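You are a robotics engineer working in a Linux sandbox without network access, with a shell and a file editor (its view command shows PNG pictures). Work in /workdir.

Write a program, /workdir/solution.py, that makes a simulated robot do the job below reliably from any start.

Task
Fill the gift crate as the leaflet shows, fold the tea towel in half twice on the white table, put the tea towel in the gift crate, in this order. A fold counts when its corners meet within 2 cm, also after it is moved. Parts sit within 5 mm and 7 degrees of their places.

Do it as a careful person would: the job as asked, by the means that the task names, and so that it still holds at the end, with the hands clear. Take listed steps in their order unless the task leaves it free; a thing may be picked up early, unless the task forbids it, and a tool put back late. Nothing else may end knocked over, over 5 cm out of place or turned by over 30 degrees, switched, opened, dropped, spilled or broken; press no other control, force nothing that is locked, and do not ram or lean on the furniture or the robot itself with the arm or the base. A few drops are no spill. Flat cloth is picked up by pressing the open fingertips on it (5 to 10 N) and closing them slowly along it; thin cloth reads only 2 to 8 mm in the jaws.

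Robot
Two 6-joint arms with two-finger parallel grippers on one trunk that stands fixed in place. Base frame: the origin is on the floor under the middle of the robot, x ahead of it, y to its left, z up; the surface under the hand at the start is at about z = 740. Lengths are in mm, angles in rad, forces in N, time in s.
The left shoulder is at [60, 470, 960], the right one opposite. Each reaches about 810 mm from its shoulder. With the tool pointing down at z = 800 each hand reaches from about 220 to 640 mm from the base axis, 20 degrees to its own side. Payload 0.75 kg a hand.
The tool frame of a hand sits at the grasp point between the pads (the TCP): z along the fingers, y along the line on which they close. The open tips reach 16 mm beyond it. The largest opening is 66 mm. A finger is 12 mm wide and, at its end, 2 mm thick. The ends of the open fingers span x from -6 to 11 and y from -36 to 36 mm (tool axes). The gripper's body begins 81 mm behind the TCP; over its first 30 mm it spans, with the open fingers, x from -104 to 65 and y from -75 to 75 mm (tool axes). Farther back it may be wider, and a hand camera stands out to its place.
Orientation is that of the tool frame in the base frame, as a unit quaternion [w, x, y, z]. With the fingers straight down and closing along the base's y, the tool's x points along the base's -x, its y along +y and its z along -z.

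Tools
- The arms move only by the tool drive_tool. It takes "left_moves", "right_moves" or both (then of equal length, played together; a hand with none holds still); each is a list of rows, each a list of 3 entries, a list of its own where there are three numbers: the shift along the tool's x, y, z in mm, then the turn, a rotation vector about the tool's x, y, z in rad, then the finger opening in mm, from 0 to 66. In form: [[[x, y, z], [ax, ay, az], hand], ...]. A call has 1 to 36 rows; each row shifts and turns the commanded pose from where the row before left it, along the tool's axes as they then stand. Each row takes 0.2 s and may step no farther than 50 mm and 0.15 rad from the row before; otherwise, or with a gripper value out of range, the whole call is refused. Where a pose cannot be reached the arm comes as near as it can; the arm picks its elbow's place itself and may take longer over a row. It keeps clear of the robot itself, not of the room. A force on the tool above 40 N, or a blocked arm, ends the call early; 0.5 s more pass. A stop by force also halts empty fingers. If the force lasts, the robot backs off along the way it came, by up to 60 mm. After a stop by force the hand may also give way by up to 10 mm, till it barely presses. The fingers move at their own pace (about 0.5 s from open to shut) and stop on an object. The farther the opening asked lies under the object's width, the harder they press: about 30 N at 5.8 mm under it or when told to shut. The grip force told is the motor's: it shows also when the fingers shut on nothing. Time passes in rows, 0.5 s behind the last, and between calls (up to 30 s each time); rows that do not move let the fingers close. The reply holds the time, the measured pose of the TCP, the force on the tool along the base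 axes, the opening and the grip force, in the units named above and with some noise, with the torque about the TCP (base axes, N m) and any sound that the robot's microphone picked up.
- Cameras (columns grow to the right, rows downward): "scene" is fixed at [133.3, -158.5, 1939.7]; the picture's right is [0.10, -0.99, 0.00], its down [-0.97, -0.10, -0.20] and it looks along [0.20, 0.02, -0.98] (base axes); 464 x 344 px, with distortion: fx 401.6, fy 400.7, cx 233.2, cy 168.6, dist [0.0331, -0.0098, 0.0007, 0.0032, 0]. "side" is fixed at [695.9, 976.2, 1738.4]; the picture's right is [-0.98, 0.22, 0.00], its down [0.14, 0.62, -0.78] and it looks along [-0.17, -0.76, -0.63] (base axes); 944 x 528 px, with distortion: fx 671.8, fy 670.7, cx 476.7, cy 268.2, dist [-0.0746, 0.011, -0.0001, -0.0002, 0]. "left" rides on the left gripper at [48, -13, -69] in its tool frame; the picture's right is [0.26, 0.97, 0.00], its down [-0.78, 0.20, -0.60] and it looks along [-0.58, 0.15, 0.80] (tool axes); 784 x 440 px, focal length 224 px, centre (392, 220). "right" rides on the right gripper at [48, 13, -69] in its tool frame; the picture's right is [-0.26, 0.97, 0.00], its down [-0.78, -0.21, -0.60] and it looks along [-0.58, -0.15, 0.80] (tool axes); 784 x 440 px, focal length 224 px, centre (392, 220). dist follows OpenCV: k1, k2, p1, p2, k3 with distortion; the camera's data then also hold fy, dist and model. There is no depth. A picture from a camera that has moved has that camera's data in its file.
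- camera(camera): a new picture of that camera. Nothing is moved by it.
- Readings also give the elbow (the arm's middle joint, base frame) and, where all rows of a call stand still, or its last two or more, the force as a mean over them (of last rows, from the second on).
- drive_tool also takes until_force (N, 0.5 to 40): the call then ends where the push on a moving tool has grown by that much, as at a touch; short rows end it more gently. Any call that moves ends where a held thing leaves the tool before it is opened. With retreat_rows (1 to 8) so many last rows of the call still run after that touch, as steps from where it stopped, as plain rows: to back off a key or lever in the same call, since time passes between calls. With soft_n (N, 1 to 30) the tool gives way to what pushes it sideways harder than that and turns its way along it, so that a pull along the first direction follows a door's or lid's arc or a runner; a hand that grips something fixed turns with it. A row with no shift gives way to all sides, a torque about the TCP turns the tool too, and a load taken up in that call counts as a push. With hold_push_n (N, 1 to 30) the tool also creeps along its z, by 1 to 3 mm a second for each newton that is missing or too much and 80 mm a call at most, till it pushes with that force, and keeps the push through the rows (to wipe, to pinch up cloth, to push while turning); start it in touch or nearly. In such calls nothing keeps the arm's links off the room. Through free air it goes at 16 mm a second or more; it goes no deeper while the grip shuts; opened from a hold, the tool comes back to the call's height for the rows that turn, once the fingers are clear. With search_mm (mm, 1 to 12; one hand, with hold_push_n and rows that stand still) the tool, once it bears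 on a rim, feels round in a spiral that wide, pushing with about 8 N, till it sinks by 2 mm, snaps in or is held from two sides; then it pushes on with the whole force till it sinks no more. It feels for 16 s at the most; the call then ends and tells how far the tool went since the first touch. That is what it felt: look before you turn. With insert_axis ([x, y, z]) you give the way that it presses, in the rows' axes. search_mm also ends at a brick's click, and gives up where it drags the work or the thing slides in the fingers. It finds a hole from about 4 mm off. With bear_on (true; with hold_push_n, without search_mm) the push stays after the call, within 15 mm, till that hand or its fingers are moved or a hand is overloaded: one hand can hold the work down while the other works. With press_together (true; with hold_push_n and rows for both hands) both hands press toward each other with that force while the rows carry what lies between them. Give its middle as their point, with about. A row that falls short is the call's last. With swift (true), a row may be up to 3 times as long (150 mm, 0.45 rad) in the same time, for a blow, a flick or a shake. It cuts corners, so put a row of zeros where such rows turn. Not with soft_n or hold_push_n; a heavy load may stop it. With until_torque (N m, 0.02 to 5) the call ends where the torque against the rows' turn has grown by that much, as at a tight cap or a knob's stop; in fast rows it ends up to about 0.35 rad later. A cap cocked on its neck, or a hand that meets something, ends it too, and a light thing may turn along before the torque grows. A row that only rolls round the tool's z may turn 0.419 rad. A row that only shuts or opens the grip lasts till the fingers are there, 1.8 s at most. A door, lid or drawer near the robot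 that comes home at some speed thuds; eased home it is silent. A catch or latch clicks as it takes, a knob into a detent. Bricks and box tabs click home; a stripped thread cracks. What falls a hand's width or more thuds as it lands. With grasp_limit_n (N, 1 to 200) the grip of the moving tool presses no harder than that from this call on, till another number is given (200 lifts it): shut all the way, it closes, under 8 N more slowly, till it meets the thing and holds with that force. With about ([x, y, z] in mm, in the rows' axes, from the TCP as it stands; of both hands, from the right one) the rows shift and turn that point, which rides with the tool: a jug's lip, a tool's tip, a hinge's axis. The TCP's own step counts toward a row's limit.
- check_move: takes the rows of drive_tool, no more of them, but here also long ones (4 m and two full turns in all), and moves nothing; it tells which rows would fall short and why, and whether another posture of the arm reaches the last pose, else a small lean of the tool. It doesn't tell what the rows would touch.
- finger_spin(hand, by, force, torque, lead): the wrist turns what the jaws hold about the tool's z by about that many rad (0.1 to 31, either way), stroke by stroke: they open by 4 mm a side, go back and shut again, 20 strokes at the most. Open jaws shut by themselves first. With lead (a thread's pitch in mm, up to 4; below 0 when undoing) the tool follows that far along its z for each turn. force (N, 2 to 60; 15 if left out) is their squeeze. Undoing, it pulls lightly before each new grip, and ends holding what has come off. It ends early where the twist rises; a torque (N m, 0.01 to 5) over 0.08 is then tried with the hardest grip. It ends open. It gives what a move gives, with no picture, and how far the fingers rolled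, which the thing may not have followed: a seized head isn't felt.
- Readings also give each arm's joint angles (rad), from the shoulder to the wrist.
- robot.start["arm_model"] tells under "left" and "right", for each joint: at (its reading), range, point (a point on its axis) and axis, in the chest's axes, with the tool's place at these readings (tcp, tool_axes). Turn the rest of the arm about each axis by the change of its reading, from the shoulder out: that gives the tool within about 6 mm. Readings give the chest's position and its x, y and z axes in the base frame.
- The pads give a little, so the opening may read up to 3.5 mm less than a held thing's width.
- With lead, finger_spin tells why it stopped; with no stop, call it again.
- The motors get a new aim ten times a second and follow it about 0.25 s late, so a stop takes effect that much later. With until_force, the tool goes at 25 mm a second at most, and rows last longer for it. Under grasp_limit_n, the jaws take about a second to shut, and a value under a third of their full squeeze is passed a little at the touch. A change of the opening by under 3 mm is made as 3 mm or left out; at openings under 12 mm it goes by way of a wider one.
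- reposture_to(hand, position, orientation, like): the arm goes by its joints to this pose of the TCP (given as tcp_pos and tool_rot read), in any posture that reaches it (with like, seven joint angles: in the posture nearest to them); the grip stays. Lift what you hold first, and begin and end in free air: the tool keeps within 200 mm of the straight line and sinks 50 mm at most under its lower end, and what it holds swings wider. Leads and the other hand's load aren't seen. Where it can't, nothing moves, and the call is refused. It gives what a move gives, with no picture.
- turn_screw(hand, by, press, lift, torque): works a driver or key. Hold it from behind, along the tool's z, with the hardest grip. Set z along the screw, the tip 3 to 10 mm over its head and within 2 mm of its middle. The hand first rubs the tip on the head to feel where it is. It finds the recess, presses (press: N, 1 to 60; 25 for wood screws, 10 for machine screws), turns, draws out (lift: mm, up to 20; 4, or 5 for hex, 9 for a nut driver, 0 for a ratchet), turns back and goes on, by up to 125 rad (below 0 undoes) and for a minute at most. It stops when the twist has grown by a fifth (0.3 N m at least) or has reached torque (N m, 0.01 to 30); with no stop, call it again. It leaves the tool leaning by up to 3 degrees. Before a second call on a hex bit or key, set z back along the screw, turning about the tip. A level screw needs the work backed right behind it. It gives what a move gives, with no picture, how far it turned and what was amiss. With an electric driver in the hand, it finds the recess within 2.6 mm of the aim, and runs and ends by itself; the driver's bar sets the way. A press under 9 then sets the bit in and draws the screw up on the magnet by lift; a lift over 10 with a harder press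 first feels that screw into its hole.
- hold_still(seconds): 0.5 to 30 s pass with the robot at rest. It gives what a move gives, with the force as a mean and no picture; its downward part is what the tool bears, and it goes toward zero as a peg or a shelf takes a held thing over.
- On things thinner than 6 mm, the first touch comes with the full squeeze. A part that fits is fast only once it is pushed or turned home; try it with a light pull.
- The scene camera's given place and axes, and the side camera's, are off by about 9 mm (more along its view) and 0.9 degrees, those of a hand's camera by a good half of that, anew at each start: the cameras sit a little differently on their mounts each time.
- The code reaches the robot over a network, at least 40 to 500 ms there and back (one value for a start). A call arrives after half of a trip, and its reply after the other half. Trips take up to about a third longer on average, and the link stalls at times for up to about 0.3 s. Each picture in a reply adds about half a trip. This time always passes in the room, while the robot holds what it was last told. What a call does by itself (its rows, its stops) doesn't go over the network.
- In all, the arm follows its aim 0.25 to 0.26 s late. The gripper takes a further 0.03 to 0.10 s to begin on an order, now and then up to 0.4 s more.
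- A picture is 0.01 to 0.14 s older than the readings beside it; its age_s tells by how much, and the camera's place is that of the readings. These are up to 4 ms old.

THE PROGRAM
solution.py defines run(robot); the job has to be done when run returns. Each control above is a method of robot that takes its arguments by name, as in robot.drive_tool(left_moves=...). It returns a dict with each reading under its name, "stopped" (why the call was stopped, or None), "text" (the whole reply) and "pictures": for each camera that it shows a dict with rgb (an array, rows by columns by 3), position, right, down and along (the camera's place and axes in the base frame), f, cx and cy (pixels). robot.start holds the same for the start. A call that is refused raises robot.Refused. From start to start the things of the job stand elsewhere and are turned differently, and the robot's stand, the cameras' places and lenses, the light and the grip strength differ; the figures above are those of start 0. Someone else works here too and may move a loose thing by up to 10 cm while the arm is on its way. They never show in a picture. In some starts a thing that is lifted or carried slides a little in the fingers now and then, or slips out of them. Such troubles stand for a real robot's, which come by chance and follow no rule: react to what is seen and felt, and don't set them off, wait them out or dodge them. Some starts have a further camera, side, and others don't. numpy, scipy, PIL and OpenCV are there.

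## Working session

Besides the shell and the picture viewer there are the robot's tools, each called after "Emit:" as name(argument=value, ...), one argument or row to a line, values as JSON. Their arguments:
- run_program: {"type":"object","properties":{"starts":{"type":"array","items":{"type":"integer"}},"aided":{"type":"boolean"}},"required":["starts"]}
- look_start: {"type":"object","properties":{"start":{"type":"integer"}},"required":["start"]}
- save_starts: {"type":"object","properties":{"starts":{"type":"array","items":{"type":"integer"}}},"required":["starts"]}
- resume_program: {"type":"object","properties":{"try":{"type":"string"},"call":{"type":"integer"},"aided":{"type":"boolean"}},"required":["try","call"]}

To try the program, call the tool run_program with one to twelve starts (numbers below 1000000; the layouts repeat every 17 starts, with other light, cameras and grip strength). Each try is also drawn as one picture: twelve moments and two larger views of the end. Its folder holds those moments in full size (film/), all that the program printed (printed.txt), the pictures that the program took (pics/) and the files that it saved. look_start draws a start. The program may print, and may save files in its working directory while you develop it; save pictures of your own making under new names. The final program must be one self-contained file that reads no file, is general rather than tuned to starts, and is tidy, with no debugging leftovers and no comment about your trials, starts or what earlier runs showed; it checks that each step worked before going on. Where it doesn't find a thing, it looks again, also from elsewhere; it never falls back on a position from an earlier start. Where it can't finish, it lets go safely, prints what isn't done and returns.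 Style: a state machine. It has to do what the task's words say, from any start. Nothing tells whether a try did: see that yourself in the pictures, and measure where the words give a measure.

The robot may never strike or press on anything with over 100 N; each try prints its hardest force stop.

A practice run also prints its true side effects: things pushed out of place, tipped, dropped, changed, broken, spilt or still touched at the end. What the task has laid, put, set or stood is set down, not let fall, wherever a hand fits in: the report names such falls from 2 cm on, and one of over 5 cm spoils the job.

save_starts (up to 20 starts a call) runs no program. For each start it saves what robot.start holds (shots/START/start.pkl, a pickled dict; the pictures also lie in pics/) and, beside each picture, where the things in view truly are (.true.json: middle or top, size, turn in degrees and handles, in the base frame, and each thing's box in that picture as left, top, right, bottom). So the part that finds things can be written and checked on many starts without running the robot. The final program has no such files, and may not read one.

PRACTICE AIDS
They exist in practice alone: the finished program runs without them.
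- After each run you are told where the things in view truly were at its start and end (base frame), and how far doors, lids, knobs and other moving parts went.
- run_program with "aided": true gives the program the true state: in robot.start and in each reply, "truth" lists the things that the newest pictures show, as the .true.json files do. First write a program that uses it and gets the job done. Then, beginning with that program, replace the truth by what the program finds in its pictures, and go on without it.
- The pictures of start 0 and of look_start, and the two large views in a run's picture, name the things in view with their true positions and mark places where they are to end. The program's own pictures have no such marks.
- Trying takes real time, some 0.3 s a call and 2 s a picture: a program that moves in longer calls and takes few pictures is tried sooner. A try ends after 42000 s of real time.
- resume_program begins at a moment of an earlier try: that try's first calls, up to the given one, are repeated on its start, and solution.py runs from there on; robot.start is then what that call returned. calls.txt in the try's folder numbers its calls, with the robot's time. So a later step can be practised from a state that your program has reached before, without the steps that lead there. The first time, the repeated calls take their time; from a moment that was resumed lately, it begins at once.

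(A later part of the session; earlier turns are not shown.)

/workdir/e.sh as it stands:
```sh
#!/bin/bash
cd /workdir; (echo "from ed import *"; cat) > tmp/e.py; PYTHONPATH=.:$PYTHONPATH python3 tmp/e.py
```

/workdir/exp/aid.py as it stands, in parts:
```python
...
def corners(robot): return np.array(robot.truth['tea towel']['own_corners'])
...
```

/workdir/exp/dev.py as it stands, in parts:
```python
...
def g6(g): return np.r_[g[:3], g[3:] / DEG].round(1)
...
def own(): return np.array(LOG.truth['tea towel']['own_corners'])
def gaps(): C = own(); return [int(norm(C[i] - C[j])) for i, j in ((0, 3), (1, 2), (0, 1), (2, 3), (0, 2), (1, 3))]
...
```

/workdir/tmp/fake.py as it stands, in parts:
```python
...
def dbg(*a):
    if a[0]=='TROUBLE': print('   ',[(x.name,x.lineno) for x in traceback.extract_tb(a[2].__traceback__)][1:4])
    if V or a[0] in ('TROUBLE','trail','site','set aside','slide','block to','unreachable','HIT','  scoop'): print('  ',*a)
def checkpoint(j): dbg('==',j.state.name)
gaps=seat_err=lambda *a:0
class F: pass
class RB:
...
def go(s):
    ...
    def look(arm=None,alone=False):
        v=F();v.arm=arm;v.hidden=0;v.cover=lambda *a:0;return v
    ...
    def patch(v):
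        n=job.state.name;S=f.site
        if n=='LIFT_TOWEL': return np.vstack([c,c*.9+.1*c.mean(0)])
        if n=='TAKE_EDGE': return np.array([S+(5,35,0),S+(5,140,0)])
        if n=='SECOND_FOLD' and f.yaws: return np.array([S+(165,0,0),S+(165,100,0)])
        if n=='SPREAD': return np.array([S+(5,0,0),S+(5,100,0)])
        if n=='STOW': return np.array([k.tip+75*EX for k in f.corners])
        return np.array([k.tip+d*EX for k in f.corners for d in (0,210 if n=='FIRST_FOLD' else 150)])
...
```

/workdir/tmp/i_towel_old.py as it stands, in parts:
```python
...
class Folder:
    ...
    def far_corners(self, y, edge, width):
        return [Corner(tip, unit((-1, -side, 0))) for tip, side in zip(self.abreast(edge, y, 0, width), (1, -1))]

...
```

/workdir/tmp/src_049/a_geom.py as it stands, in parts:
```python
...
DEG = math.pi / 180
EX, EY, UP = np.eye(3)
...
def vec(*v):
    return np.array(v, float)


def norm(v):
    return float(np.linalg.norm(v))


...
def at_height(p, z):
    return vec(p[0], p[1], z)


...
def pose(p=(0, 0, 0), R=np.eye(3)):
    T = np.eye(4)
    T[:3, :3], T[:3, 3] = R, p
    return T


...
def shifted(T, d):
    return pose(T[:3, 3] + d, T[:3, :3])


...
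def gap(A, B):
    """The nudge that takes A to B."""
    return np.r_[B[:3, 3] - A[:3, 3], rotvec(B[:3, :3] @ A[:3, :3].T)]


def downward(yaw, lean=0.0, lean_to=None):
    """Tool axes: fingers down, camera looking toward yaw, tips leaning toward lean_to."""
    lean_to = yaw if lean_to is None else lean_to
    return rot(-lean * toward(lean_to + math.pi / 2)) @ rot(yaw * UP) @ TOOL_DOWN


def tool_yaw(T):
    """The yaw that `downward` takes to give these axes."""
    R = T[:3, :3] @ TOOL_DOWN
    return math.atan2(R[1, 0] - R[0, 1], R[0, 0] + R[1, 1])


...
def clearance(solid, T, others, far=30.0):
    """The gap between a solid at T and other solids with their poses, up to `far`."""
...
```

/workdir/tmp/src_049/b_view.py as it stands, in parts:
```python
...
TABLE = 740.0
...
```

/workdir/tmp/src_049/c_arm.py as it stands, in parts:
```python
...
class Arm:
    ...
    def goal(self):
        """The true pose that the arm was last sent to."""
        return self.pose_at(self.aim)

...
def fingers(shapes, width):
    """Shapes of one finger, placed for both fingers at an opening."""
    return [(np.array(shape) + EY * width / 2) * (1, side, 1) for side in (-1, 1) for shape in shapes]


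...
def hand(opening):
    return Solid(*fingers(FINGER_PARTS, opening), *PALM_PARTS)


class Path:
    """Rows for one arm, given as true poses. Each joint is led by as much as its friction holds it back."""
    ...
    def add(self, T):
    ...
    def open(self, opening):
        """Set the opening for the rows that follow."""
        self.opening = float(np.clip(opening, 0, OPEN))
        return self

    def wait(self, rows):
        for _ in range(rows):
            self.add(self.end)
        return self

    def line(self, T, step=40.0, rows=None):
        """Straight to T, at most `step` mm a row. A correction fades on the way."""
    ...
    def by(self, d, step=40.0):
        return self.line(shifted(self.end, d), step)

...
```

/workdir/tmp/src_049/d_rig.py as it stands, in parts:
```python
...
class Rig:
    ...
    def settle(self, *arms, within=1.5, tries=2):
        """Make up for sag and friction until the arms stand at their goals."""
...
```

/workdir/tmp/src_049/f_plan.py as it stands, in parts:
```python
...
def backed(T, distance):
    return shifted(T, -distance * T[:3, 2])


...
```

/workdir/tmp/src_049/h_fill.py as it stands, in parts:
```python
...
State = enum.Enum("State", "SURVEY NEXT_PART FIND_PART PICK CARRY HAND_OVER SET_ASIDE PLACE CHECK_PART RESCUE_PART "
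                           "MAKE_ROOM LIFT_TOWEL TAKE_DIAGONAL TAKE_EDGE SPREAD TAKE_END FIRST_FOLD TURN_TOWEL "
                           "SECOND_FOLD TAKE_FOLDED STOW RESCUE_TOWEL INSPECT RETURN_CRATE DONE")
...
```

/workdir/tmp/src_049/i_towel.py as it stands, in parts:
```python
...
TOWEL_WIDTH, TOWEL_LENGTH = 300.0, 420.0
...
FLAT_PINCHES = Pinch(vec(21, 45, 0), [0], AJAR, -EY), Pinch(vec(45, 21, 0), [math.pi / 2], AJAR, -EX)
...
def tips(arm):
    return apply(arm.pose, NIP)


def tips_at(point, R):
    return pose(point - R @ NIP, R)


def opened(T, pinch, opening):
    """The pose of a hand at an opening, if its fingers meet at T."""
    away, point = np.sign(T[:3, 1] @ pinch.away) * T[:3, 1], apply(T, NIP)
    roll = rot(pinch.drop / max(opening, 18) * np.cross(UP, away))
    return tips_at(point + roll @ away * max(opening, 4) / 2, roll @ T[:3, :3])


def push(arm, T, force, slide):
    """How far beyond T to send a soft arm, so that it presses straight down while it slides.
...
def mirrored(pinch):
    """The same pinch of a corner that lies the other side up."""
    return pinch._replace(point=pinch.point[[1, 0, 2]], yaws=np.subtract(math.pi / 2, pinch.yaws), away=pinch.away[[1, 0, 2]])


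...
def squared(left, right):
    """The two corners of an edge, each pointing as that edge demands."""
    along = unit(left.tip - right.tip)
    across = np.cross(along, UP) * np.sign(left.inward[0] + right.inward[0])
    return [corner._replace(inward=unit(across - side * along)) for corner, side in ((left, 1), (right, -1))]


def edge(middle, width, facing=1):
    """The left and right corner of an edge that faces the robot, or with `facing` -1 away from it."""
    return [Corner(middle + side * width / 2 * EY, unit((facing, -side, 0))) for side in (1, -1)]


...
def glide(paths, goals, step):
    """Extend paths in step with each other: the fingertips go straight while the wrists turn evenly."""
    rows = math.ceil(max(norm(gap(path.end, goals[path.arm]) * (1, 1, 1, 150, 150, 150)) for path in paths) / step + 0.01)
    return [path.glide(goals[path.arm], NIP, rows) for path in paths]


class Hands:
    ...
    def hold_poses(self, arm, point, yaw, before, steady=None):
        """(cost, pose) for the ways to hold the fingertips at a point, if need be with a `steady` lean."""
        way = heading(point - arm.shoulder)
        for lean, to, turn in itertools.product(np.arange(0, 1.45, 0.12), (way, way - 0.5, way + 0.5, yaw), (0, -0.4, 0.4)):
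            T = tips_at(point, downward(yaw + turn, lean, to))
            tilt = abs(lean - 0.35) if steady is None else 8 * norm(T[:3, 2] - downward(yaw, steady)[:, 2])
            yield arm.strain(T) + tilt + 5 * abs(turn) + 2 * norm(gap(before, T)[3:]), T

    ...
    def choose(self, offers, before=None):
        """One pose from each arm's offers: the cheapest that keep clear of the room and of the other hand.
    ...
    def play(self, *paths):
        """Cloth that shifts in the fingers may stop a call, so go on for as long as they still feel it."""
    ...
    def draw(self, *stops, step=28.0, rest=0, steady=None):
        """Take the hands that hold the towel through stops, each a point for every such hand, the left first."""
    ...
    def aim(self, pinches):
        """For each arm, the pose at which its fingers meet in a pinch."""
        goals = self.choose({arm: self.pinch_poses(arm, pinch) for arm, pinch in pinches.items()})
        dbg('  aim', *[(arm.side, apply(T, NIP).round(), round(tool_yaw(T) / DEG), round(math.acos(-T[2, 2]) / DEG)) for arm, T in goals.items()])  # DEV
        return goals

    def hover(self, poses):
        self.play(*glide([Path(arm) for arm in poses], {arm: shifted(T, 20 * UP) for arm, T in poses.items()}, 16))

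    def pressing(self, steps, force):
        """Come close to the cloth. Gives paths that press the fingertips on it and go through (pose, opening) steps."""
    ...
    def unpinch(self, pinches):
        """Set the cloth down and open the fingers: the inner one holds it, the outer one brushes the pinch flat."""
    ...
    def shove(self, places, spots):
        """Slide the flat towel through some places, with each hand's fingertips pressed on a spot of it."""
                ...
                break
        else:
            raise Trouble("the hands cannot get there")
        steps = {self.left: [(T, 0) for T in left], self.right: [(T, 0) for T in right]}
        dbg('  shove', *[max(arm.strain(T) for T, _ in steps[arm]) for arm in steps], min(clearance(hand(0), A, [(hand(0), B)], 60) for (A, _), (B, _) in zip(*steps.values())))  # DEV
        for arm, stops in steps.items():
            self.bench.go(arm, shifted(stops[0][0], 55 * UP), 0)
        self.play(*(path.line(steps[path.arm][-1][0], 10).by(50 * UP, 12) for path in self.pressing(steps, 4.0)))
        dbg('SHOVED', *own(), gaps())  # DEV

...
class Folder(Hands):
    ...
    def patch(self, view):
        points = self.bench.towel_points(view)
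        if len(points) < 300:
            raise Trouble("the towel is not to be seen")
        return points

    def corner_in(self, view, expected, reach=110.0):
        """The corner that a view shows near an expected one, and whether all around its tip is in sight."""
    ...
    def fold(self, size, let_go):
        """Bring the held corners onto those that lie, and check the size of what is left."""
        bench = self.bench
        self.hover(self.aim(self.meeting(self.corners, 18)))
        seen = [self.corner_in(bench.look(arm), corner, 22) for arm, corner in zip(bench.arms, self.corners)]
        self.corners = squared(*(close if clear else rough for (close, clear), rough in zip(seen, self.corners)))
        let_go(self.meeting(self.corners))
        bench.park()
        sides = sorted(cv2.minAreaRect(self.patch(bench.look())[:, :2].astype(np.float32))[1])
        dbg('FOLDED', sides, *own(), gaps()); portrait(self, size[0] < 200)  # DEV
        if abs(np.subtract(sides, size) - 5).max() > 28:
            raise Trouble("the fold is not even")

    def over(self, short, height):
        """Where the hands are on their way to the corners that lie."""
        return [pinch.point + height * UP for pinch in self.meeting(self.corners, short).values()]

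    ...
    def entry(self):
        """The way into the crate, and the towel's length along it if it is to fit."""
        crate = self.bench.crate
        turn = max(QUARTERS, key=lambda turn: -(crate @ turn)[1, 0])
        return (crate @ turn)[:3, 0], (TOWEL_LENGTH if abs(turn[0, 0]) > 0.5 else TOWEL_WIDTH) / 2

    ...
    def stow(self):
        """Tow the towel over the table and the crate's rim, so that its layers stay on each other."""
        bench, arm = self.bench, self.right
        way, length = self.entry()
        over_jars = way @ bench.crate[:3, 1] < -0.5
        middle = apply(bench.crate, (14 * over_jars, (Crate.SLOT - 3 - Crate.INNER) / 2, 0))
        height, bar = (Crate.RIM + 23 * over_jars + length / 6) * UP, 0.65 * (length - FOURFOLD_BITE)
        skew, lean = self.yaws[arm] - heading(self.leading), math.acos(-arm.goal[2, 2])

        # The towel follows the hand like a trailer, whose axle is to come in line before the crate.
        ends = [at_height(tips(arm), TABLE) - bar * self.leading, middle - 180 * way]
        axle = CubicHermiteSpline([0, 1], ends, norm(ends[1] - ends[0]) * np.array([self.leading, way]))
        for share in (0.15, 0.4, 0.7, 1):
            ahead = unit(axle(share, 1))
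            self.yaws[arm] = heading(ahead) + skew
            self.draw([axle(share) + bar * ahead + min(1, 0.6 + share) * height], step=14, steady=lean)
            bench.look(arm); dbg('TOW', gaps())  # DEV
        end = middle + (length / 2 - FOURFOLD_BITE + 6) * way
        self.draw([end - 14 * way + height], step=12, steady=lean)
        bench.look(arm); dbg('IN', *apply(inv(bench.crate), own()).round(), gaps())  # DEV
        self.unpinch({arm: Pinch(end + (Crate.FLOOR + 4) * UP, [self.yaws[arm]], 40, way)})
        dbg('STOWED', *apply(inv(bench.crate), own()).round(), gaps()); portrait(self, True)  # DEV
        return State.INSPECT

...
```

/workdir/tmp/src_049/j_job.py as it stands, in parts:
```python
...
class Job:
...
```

```bash
cd /workdir
./e.sh <<'E'
f='i_towel'
sub(f,"T = tips_at(pinch.point + (2 + pinch.drop / 2 + max(3 * lean, -9 * lean)) * UP, downward(yaw + turn, lean))",
 "T = tips_at(pinch.point + (2 + layers / 2 + max(3 * lean, -9 * lean)) * UP, downward(yaw + turn, lean))")
sub(f,"(pinch.drop + 3 * (lean < 0.1))","(layers + 3 * (lean < 0.1))")
sub(f,"""best at one of the pinch's yaws.\"\"\"
""","""best at one of the pinch's yaws.\"\"\"
        layers = max(pinch.drop, 0)
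""")
sub(f,"""        goals = {arm: shifted(T, (1 + pinches[arm].drop / 2) * UP) for arm, T in self.aim(pinches).items()}
        paths = self.pressing({arm: [(opened(goals[arm], pinch._replace(drop=-1 - pinch.drop), opening), opening)""",
"""        goals = {arm: shifted(T, UP) for arm, T in self.aim(pinches).items()}
        paths = self.pressing({arm: [(opened(goals[arm], pinch._replace(drop=-1), opening), opening)""")
cut(f,"    def unroll(self, pinches):","    def shove(",'''    def pat(self, walks):
        """Chase the slack out of the cloth: each hand presses its shut fingertips on some points in turn."""
        paths = []
        for arm, points in walks.items():
            poses = [tips_at(point + 4 * UP, arm.goal[:3, :3]) for point in points]
            paths.append(Path(arm).open(0).wait(2).line(pose(at_height(poses[0][:3, 3], arm.goal[2, 3]), arm.goal[:3, :3]), rows=4))
            paths[-1].line(shifted(poses[0], 10 * UP), rows=4)
            for T in poses:
                paths[-1].add(shifted(T, 10 * UP)).add(shifted(T, push(arm, T, 4, 0 * UP))).wait(1).add(shifted(T, 12 * UP))
        self.play(*(path.by(45 * UP, 15) for path in paths))
        [self.bench.look(arm) for arm in walks]; dbg('  patted', *[arm.width for arm in walks], *own(), stack())  # DEV

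    def set_down(self, pinches):
        """Set the first fold's edge down, and pat it flat."""
        self.unpinch(pinches)
        dbg('F1 unpinched', stack())  # DEV
        self.pat({arm: [pinch.point + along * pinch.away for along in (5, 15, 25, 35)] for arm, pinch in pinches.items()})

    def unroll(self, pinches):
        """Set down an edge that is rolled up in the fingers. The right hand then pins it for the left to draw it out."""
        bench, left, right = self.bench, self.left, self.right
        goals, ahead = self.aim(pinches), pinches[left].away
        self.play(*glide([Path(arm) for arm in goals], {arm: shifted(T, 6 * UP) for arm, T in goals.items()}, 8))
        bench.settle(*goals, tries=1)
        [self.bench.look(arm) for arm in goals]; dbg('F2 set', *[g6(gap(arm.goal, arm.pose)) for arm in goals], *own(), stack())  # DEV
        tip, inward, yaws, self.yaws = self.corners[0].tip, np.cross(ahead, UP), self.yaws, {}
        self.play(Path(right).open(30).by(13 * ahead, 7).by(24 * ahead + 14 * UP, 9).by(55 * UP, 20))
        holding = [(hand(6), left.goal)]
        pins = [(cost, T) for cost, T in self.hold_poses(right, tip - 125 * ahead + 45 * inward + 4 * UP, yaws[right], right.goal)
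                if cost < 9 and all(clearance(hand(0), A, holding) > 24 for A in (T, shifted(T, 20 * UP), backed(T, 70)))]
        poses = self.choose({left: self.hold_poses(left, tip - 90 * ahead + 20 * inward + 4 * UP, yaws[left], left.goal), right: pins})
        bench.go(right, backed(poses[right], 70), 0)
        self.hover({right: poses[right]})
        self.play(Path(right).line(poses[right], 7).by(push(right, poses[right], 8, 0 * UP), 5))
        bench.look(right); dbg('F2 pinned', right.force, *[(round(tool_yaw(T) / DEG), round(math.acos(-T[2, 2]) / DEG)) for T in poses.values()], stack())  # DEV
        self.play(Path(left).open(SLIT).wait(2).by((tip - tips(left)) @ ahead * ahead + 14 * ahead, 6).open(20).by(35 * UP + 10 * ahead, 12))
        bench.look(left); dbg('F2 drawn', stack())  # DEV
        self.play(Path(left).open(0).by(15 * UP, 8), )
        self.play(*glide([Path(left)], {left: shifted(poses[left], 45 * UP)}, 25))
        path, = self.pressing({left: [(shifted(poses[left], along * ahead), 0) for along in range(0, 100, 8)]}, BRUSH)
        self.play(path.by(50 * UP, 12))
        bench.look(left); dbg('F2 brushed', stack())  # DEV
        self.play(Path(right).by(20 * UP, 10).by(-70 * right.goal[:3, 2], 25))
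        bench.go(right, shifted(goals[right], 60 * UP))
        bench.go(left, shifted(goals[left], 60 * UP))
        bench.look(left); dbg('F2 unpinned', stack())  # DEV
        self.pat({arm: [corner.tip + along * ahead + 12 * corner.inward for along in (-40, -28, -16, -4)]
                  for arm, corner in zip(bench.arms, self.corners)})

''')
sub(f,"FOURFOLD_BITE = 48.0\n","FOURFOLD_BITE = 48.0\nSLIT, BRUSH = 6, 2.5\n")
sub(f,"self.fold((TOWEL_LENGTH / 2, TOWEL_WIDTH), self.unpinch)","self.fold((TOWEL_LENGTH / 2, TOWEL_WIDTH), self.set_down)")
cut(f,"    def second_fold(self):","    def entry(",'''    def far_corners(self):
        view = self.bench.look()
        middle = vec(np.percentile(self.patch(view)[:, 0], 99), (tips(self.left) + tips(self.right))[1] / 2, TABLE)
        return squared(*(self.corner_in(view, corner, 50)[0] for corner in edge(middle, TOWEL_LENGTH / 2, -1)))

    def second_fold(self):
        """Draw the towel nearer, which shows how much of it the fingers have taken in, and fold it away from the robot."""
        self.draw(self.over(-30, 30), step=12, steady=0.4)
        dbg('F2 low', [round(norm((c.tip - tips(a))[:2])) for a, c in zip(self.bench.arms, self.far_corners())], stack())  # DEV
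        self.draw(self.over(-75, 110), step=14, steady=0.4)
        self.corners = self.far_corners()
        for arm, corner in zip(self.bench.arms, self.corners):
            pinch = mirrored(self.pinches[arm])
            bite = np.clip(252 - norm((corner.tip - tips(arm))[:2]), 22, 55)
            self.pinches[arm] = pinch._replace(point=pinch.point - (bite + pinch.point @ pinch.away) * pinch.away)
            dbg('F2 bite', bite)  # DEV
        self.draw(self.over(110, 105), self.over(48, 58), step=14, steady=0.4)
        self.fold((TOWEL_WIDTH / 2, TOWEL_LENGTH / 2), self.unroll)
        return State.TAKE_FOLDED

''')
E
cat >> exp/dev.py <<'E'
ORDER = [None]
def stack():
    "F1: top minus bottom corner at (left, right); later: L2, L3, L4 minus L1, and the largest gap"
    C = own()
    if len(C) < 4: return ''
    D = np.linalg.norm(C[:, None] - C[None], axis=-1)
    if ORDER[0] is None: return gaps()
    l1, l2, l3, l4 = ORDER[0]; r = lambda v: tuple(int(round(x)) for x in v)
    if D[l1, l4] > 100: return 'left %s right %s' % (r(C[l2] - C[l1]), r(C[l3] - C[l4]))
    return 'L2 %s L3 %s L4 %s max %d' % (r(C[l2] - C[l1]), r(C[l3] - C[l1]), r(C[l4] - C[l1]), D.max())
_first_fold = Folder.first_fold
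def first_fold(self):
    C = own()
    if len(C) == 4:
        o = np.argsort(C[:, 2]); low, high = sorted(o[:2], key=lambda i: -C[i, 1]), sorted(o[2:], key=lambda i: -C[i, 1])
        ORDER[0] = low[0], high[0], high[1], low[1]; dbg('F1 order', *ORDER[0])
    return _first_fold(self)
Folder.first_fold = first_fold
E
cat > exp/r1.py <<'E'

import os
K = int((os.getcwd().split('start') + ['0'])[1] or 0)
CYCLE = [0]; CYCLES = 2
_unroll = Folder.unroll
def loose(self, pinches):
    "no pin: open, push the roll over, walk pats"
    bench = self.bench
    goals, ahead = self.aim(pinches), pinches[self.left].away
    self.play(*glide([Path(arm) for arm in goals], {arm: shifted(T, 6 * UP) for arm, T in goals.items()}, 8))
    bench.settle(*goals, tries=1); self.yaws = {}
    [bench.look(arm) for arm in goals]; dbg('F2 set', *own(), stack())
    self.play(*(Path(a).open(30).by(13 * ahead, 7).by(24 * ahead + 14 * UP, 9).by(55 * UP, 20) for a in goals))
    bench.look(self.left); dbg('F2 opened', stack())
    self.pat({arm: [corner.tip + along * ahead + 25 * corner.inward for along in range(-75, -20, 10)] for arm, corner in zip(bench.arms, self.corners)})
    self.pat({arm: [corner.tip + along * ahead + 12 * corner.inward for along in (-40, -28, -16, -4)] for arm, corner in zip(bench.arms, self.corners)})
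def variant():
    global FLAT_PINCHES, SLIT, BRUSH
    i = K + 5 * CYCLE[0]
    drop = (0, -0.4, -0.8)[i % 3]; FLAT_PINCHES = tuple(p._replace(drop=drop) for p in FLAT_PINCHES)
    SLIT, BRUSH = ((6, 2.5), (6, 5.0), (14, 2.5), (0, 0))[i % 4]
    Folder.unroll = _unroll if SLIT else loose
    dbg('VARIANT', drop, SLIT, BRUSH)
_take_folded, _make_room = Folder.take_folded, Job.make_room
def take_folded(self):
    CYCLE[0] += 1
    if CYCLE[0] < CYCLES: variant(); return State.LIFT_TOWEL
    return _take_folded(self)
def make_room(self): variant(); return _make_room(self)
Folder.take_folded, Job.make_room = take_folded, make_room
E
sed -i "s/dbg('FOLDED', sides, \*own(), gaps()); portrait(self, size\[0\] < 200)/dbg('FOLDED', np.round(sides), *own(), stack()); portrait(self, size[0] < 200)/; s/dbg('SHOVED', \*own(), gaps())/dbg('SHOVED', *own(), stack())/; s/dbg('TOW', gaps())/dbg('TOW', stack())/; s/\.round(), gaps()); portrait/.round(), stack()); portrait/; s/\.round(), gaps())  # DEV/.round(), stack())  # DEV/" src/i_towel.py
sed -i "s/^gaps=seat_err=lambda \*a:0/gaps=seat_err=stack=lambda *a:0/; s/^if os.environ.get('EXP').*/if os.environ.get('EXP'): exec(open(os.environ['EXP']).read())/" tmp/fake.py
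sed -i "s/if n=='SECOND_FOLD' and f.yaws: return np.array(\[S+(165,0,0),S+(165,100,0)\])/if n=='SECOND_FOLD' and f.yaws: X=tips(b.left)[0]+210;return np.array([(X,S[1],740),(X,S[1]+100,740)])/" tmp/fake.py
(timeout 280 python3 tmp/fake.py -t 0 1 2 3 4 5 6 7 8 > tmp/o1.txt &  timeout 280 python3 tmp/fake.py -t 9 10 11 12 13 14 15 16 > tmp/o2.txt; wait); cat tmp/o1.txt tmp/o2.txt | grep -v 'site\|slide\|The crate' | cut -c1-200
```

```text
    [('second_fold', 644), ('fold', 592), ('unroll', 265)]
   TROUBLE SECOND_FOLD the hands cannot get there
    [('second_fold', 644), ('fold', 592), ('unroll', 265)]
   TROUBLE SECOND_FOLD the hands cannot get there
Stopped, because in step SECOND_FOLD the hands cannot get there. Not done: the towel is not folded and in the crate.
0 SECOND_FOLD sim 376 cpu 14
    [('second_fold', 644), ('fold', 592), ('unroll', 265)]
   TROUBLE SECOND_FOLD the hands cannot get there
    [('second_fold', 644), ('fold', 592), ('unroll', 265)]
   TROUBLE SECOND_FOLD the hands cannot get there
Stopped, because in step SECOND_FOLD the hands cannot get there. Not done: the towel is not folded and in the crate; the crate is not back in its place.
1 SECOND_FOLD sim 410 cpu 15
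   HIT MAKE_ROOM -4 None
    [('second_fold', 644), ('fold', 592), ('unroll', 265)]
   TROUBLE SECOND_FOLD the hands cannot get there
    [('second_fold', 644), ('fold', 592), ('unroll', 265)]
   TROUBLE SECOND_FOLD the hands cannot get there
Stopped, because in step SECOND_FOLD the hands cannot get there. Not done: the towel is not folded and in the crate; the crate is not back in its place.
2 SECOND_FOLD sim 407 cpu 15
    [('second_fold', 644), ('fold', 592), ('unroll', 265)]
   TROUBLE SECOND_FOLD the hands cannot get there
    [('second_fold', 644), ('fold', 592), ('unroll', 265)]
   TROUBLE SECOND_FOLD the hands cannot get there
Stopped, because in step SECOND_FOLD the hands cannot get there. Not done: the towel is not folded and in the crate.
3 SECOND_FOLD sim 373 cpu 15
    [('second_fold', 644), ('fold', 592), ('unroll', 265)]
   TROUBLE SECOND_FOLD the hands cannot get there
    [('second_fold', 644), ('fold', 592), ('unroll', 265)]
   TROUBLE SECOND_FOLD the hands cannot get there
Stopped, because in step SECOND_FOLD the hands cannot get there. Not done: the towel is not folded and in the crate; the crate is not back in its place.
4 SECOND_FOLD sim 406 cpu 15
   HIT MAKE_ROOM -5 None
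    [('second_fold', 644), ('fold', 592), ('unroll', 265)]
   TROUBLE SECOND_FOLD the hands cannot get there
    [('second_fold', 644), ('fold', 592), ('unroll', 265)]
   TROUBLE SECOND_FOLD the hands cannot get there
Stopped, because in step SECOND_FOLD the hands cannot get there. Not done: the towel is not folded and in the crate; the crate is not back in its place.
5 SECOND_FOLD sim 407 cpu 15
    [('second_fold', 644), ('fold', 592), ('unroll', 265)]
   TROUBLE SECOND_FOLD the hands cannot get there
    [('second_fold', 644), ('fold', 592), ('unroll', 265)]
   TROUBLE SECOND_FOLD the hands cannot get there
Stopped, because in step SECOND_FOLD the hands cannot get there. Not done: the towel is not folded and in the crate.
6 SECOND_FOLD sim 370 cpu 15
   HIT MAKE_ROOM -4 None
    [('second_fold', 644), ('fold', 592), ('unroll', 265)]
   TROUBLE SECOND_FOLD the hands cannot get there
    [('second_fold', 644), ('fold', 592), ('unroll', 265)]
   TROUBLE SECOND_FOLD the hands cannot get there
Stopped, because in step SECOND_FOLD the hands cannot get there. Not done: the towel is not folded and in the crate; the crate is not back in its place.
7 SECOND_FOLD sim 407 cpu 16
   HIT MAKE_ROOM -4 None
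    [('second_fold', 644), ('fold', 592), ('unroll', 265)]
   TROUBLE SECOND_FOLD the hands cannot get there
    [('second_fold', 644), ('fold', 592), ('unroll', 265)]
   TROUBLE SECOND_FOLD the hands cannot get there
Stopped, because in step SECOND_FOLD the hands cannot get there. Not done: the towel is not folded and in the crate; the crate is not back in its place.
8 SECOND_FOLD sim 407 cpu 14
    [('second_fold', 644), ('fold', 592), ('unroll', 265)]
   TROUBLE SECOND_FOLD the hands cannot get there
    [('second_fold', 644), ('fold', 592), ('unroll', 265)]
   TROUBLE SECOND_FOLD the hands cannot get there
Stopped, because in step SECOND_FOLD the hands cannot get there. Not done: the towel is not folded and in the crate.
9 SECOND_FOLD sim 373 cpu 13
    [('second_fold', 644), ('fold', 592), ('unroll', 265)]
   TROUBLE SECOND_FOLD the hands cannot get there
    [('second_fold', 644), ('fold', 592), ('unroll', 265)]
   TROUBLE SECOND_FOLD the hands cannot get there
Stopped, because in step SECOND_FOLD the hands cannot get there. Not done: the towel is not folded and in the crate.
10 SECOND_FOLD sim 373 cpu 14
   HIT MAKE_ROOM -4 None
    [('second_fold', 644), ('fold', 592), ('unroll', 265)]
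   TROUBLE SECOND_FOLD the hands cannot get there
    [('second_fold', 644), ('fold', 592), ('unroll', 265)]
   TROUBLE SECOND_FOLD the hands cannot get there
Stopped, because in step SECOND_FOLD the hands cannot get there. Not done: the towel is not folded and in the crate; the crate is not back in its place.
11 SECOND_FOLD sim 408 cpu 14
    [('second_fold', 644), ('fold', 592), ('unroll', 265)]
   TROUBLE SECOND_FOLD the hands cannot get there
    [('second_fold', 644), ('fold', 592), ('unroll', 265)]
   TROUBLE SECOND_FOLD the hands cannot get there
Stopped, because in step SECOND_FOLD the hands cannot get there. Not done: the towel is not folded and in the crate; the crate is not back in its place.
12 SECOND_FOLD sim 404 cpu 14
    [('second_fold', 644), ('fold', 592), ('unroll', 265)]
   TROUBLE SECOND_FOLD the hands cannot get there
    [('second_fold', 644), ('fold', 592), ('unroll', 265)]
   TROUBLE SECOND_FOLD the hands cannot get there
Stopped, because in step SECOND_FOLD the hands cannot get there. Not done: the towel is not folded and in the crate.
13 SECOND_FOLD sim 375 cpu 16
    [('second_fold', 644), ('fold', 592), ('unroll', 265)]
   TROUBLE SECOND_FOLD the hands cannot get there
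    [('second_fold', 644), ('fold', 592), ('unroll', 265)]
   TROUBLE SECOND_FOLD the hands cannot get there
Stopped, because in step SECOND_FOLD the hands cannot get there. Not done: the towel is not folded and in the crate.
14 SECOND_FOLD sim 371 cpu 15
    [('second_fold', 644), ('fold', 592), ('unroll', 265)]
   TROUBLE SECOND_FOLD the hands cannot get there
    [('second_fold', 644), ('fold', 592), ('unroll', 265)]
   TROUBLE SECOND_FOLD the hands cannot get there
Stopped, because in step SECOND_FOLD the hands cannot get there. Not done: the towel is not folded and in the crate; the crate is not back in its place.
15 SECOND_FOLD sim 406 cpu 15
   HIT MAKE_ROOM -4 None
    [('second_fold', 644), ('fold', 592), ('unroll', 265)]
   TROUBLE SECOND_FOLD the hands cannot get there
    [('second_fold', 644), ('fold', 592), ('unroll', 265)]
   TROUBLE SECOND_FOLD the hands cannot get there
Stopped, because in step SECOND_FOLD the hands cannot get there. Not done: the towel is not folded and in the crate; the crate is not back in its place.
16 SECOND_FOLD sim 410 cpu 16
```

```bash
cd /workdir; wc -l src/*.py exp/*.py
```

```text
   178 src/a_geom.py
   240 src/b_view.py
   215 src/c_arm.py
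   210 src/d_rig.py
   242 src/e_models.py
   202 src/f_plan.py
   272 src/g_bench.py
   423 src/h_fill.py
   707 src/i_towel.py
   106 src/j_job.py
    22 exp/aid.py
    31 exp/cm.py
    84 exp/core0.py
    35 exp/crate0.py
   115 exp/dev.py
    46 exp/e1.py
    23 exp/e2.py
    16 exp/e3.py
     7 exp/e4.py
    13 exp/e5.py
    22 exp/e6.py
    25 exp/full.py
    42 exp/logger.py
    41 exp/p1.py
    40 exp/p2.py
    52 exp/p3.py
    51 exp/q1.py
    26 exp/q2.py
     6 exp/q3.py
    37 exp/q4.py
    25 exp/q5.py
    43 exp/q6.py
    77 exp/q7.py
    30 exp/r1.py
     3 exp/res.py
    13 exp/res1.py
    11 exp/v1.py
    24 exp/v2.py
  3755 total
```

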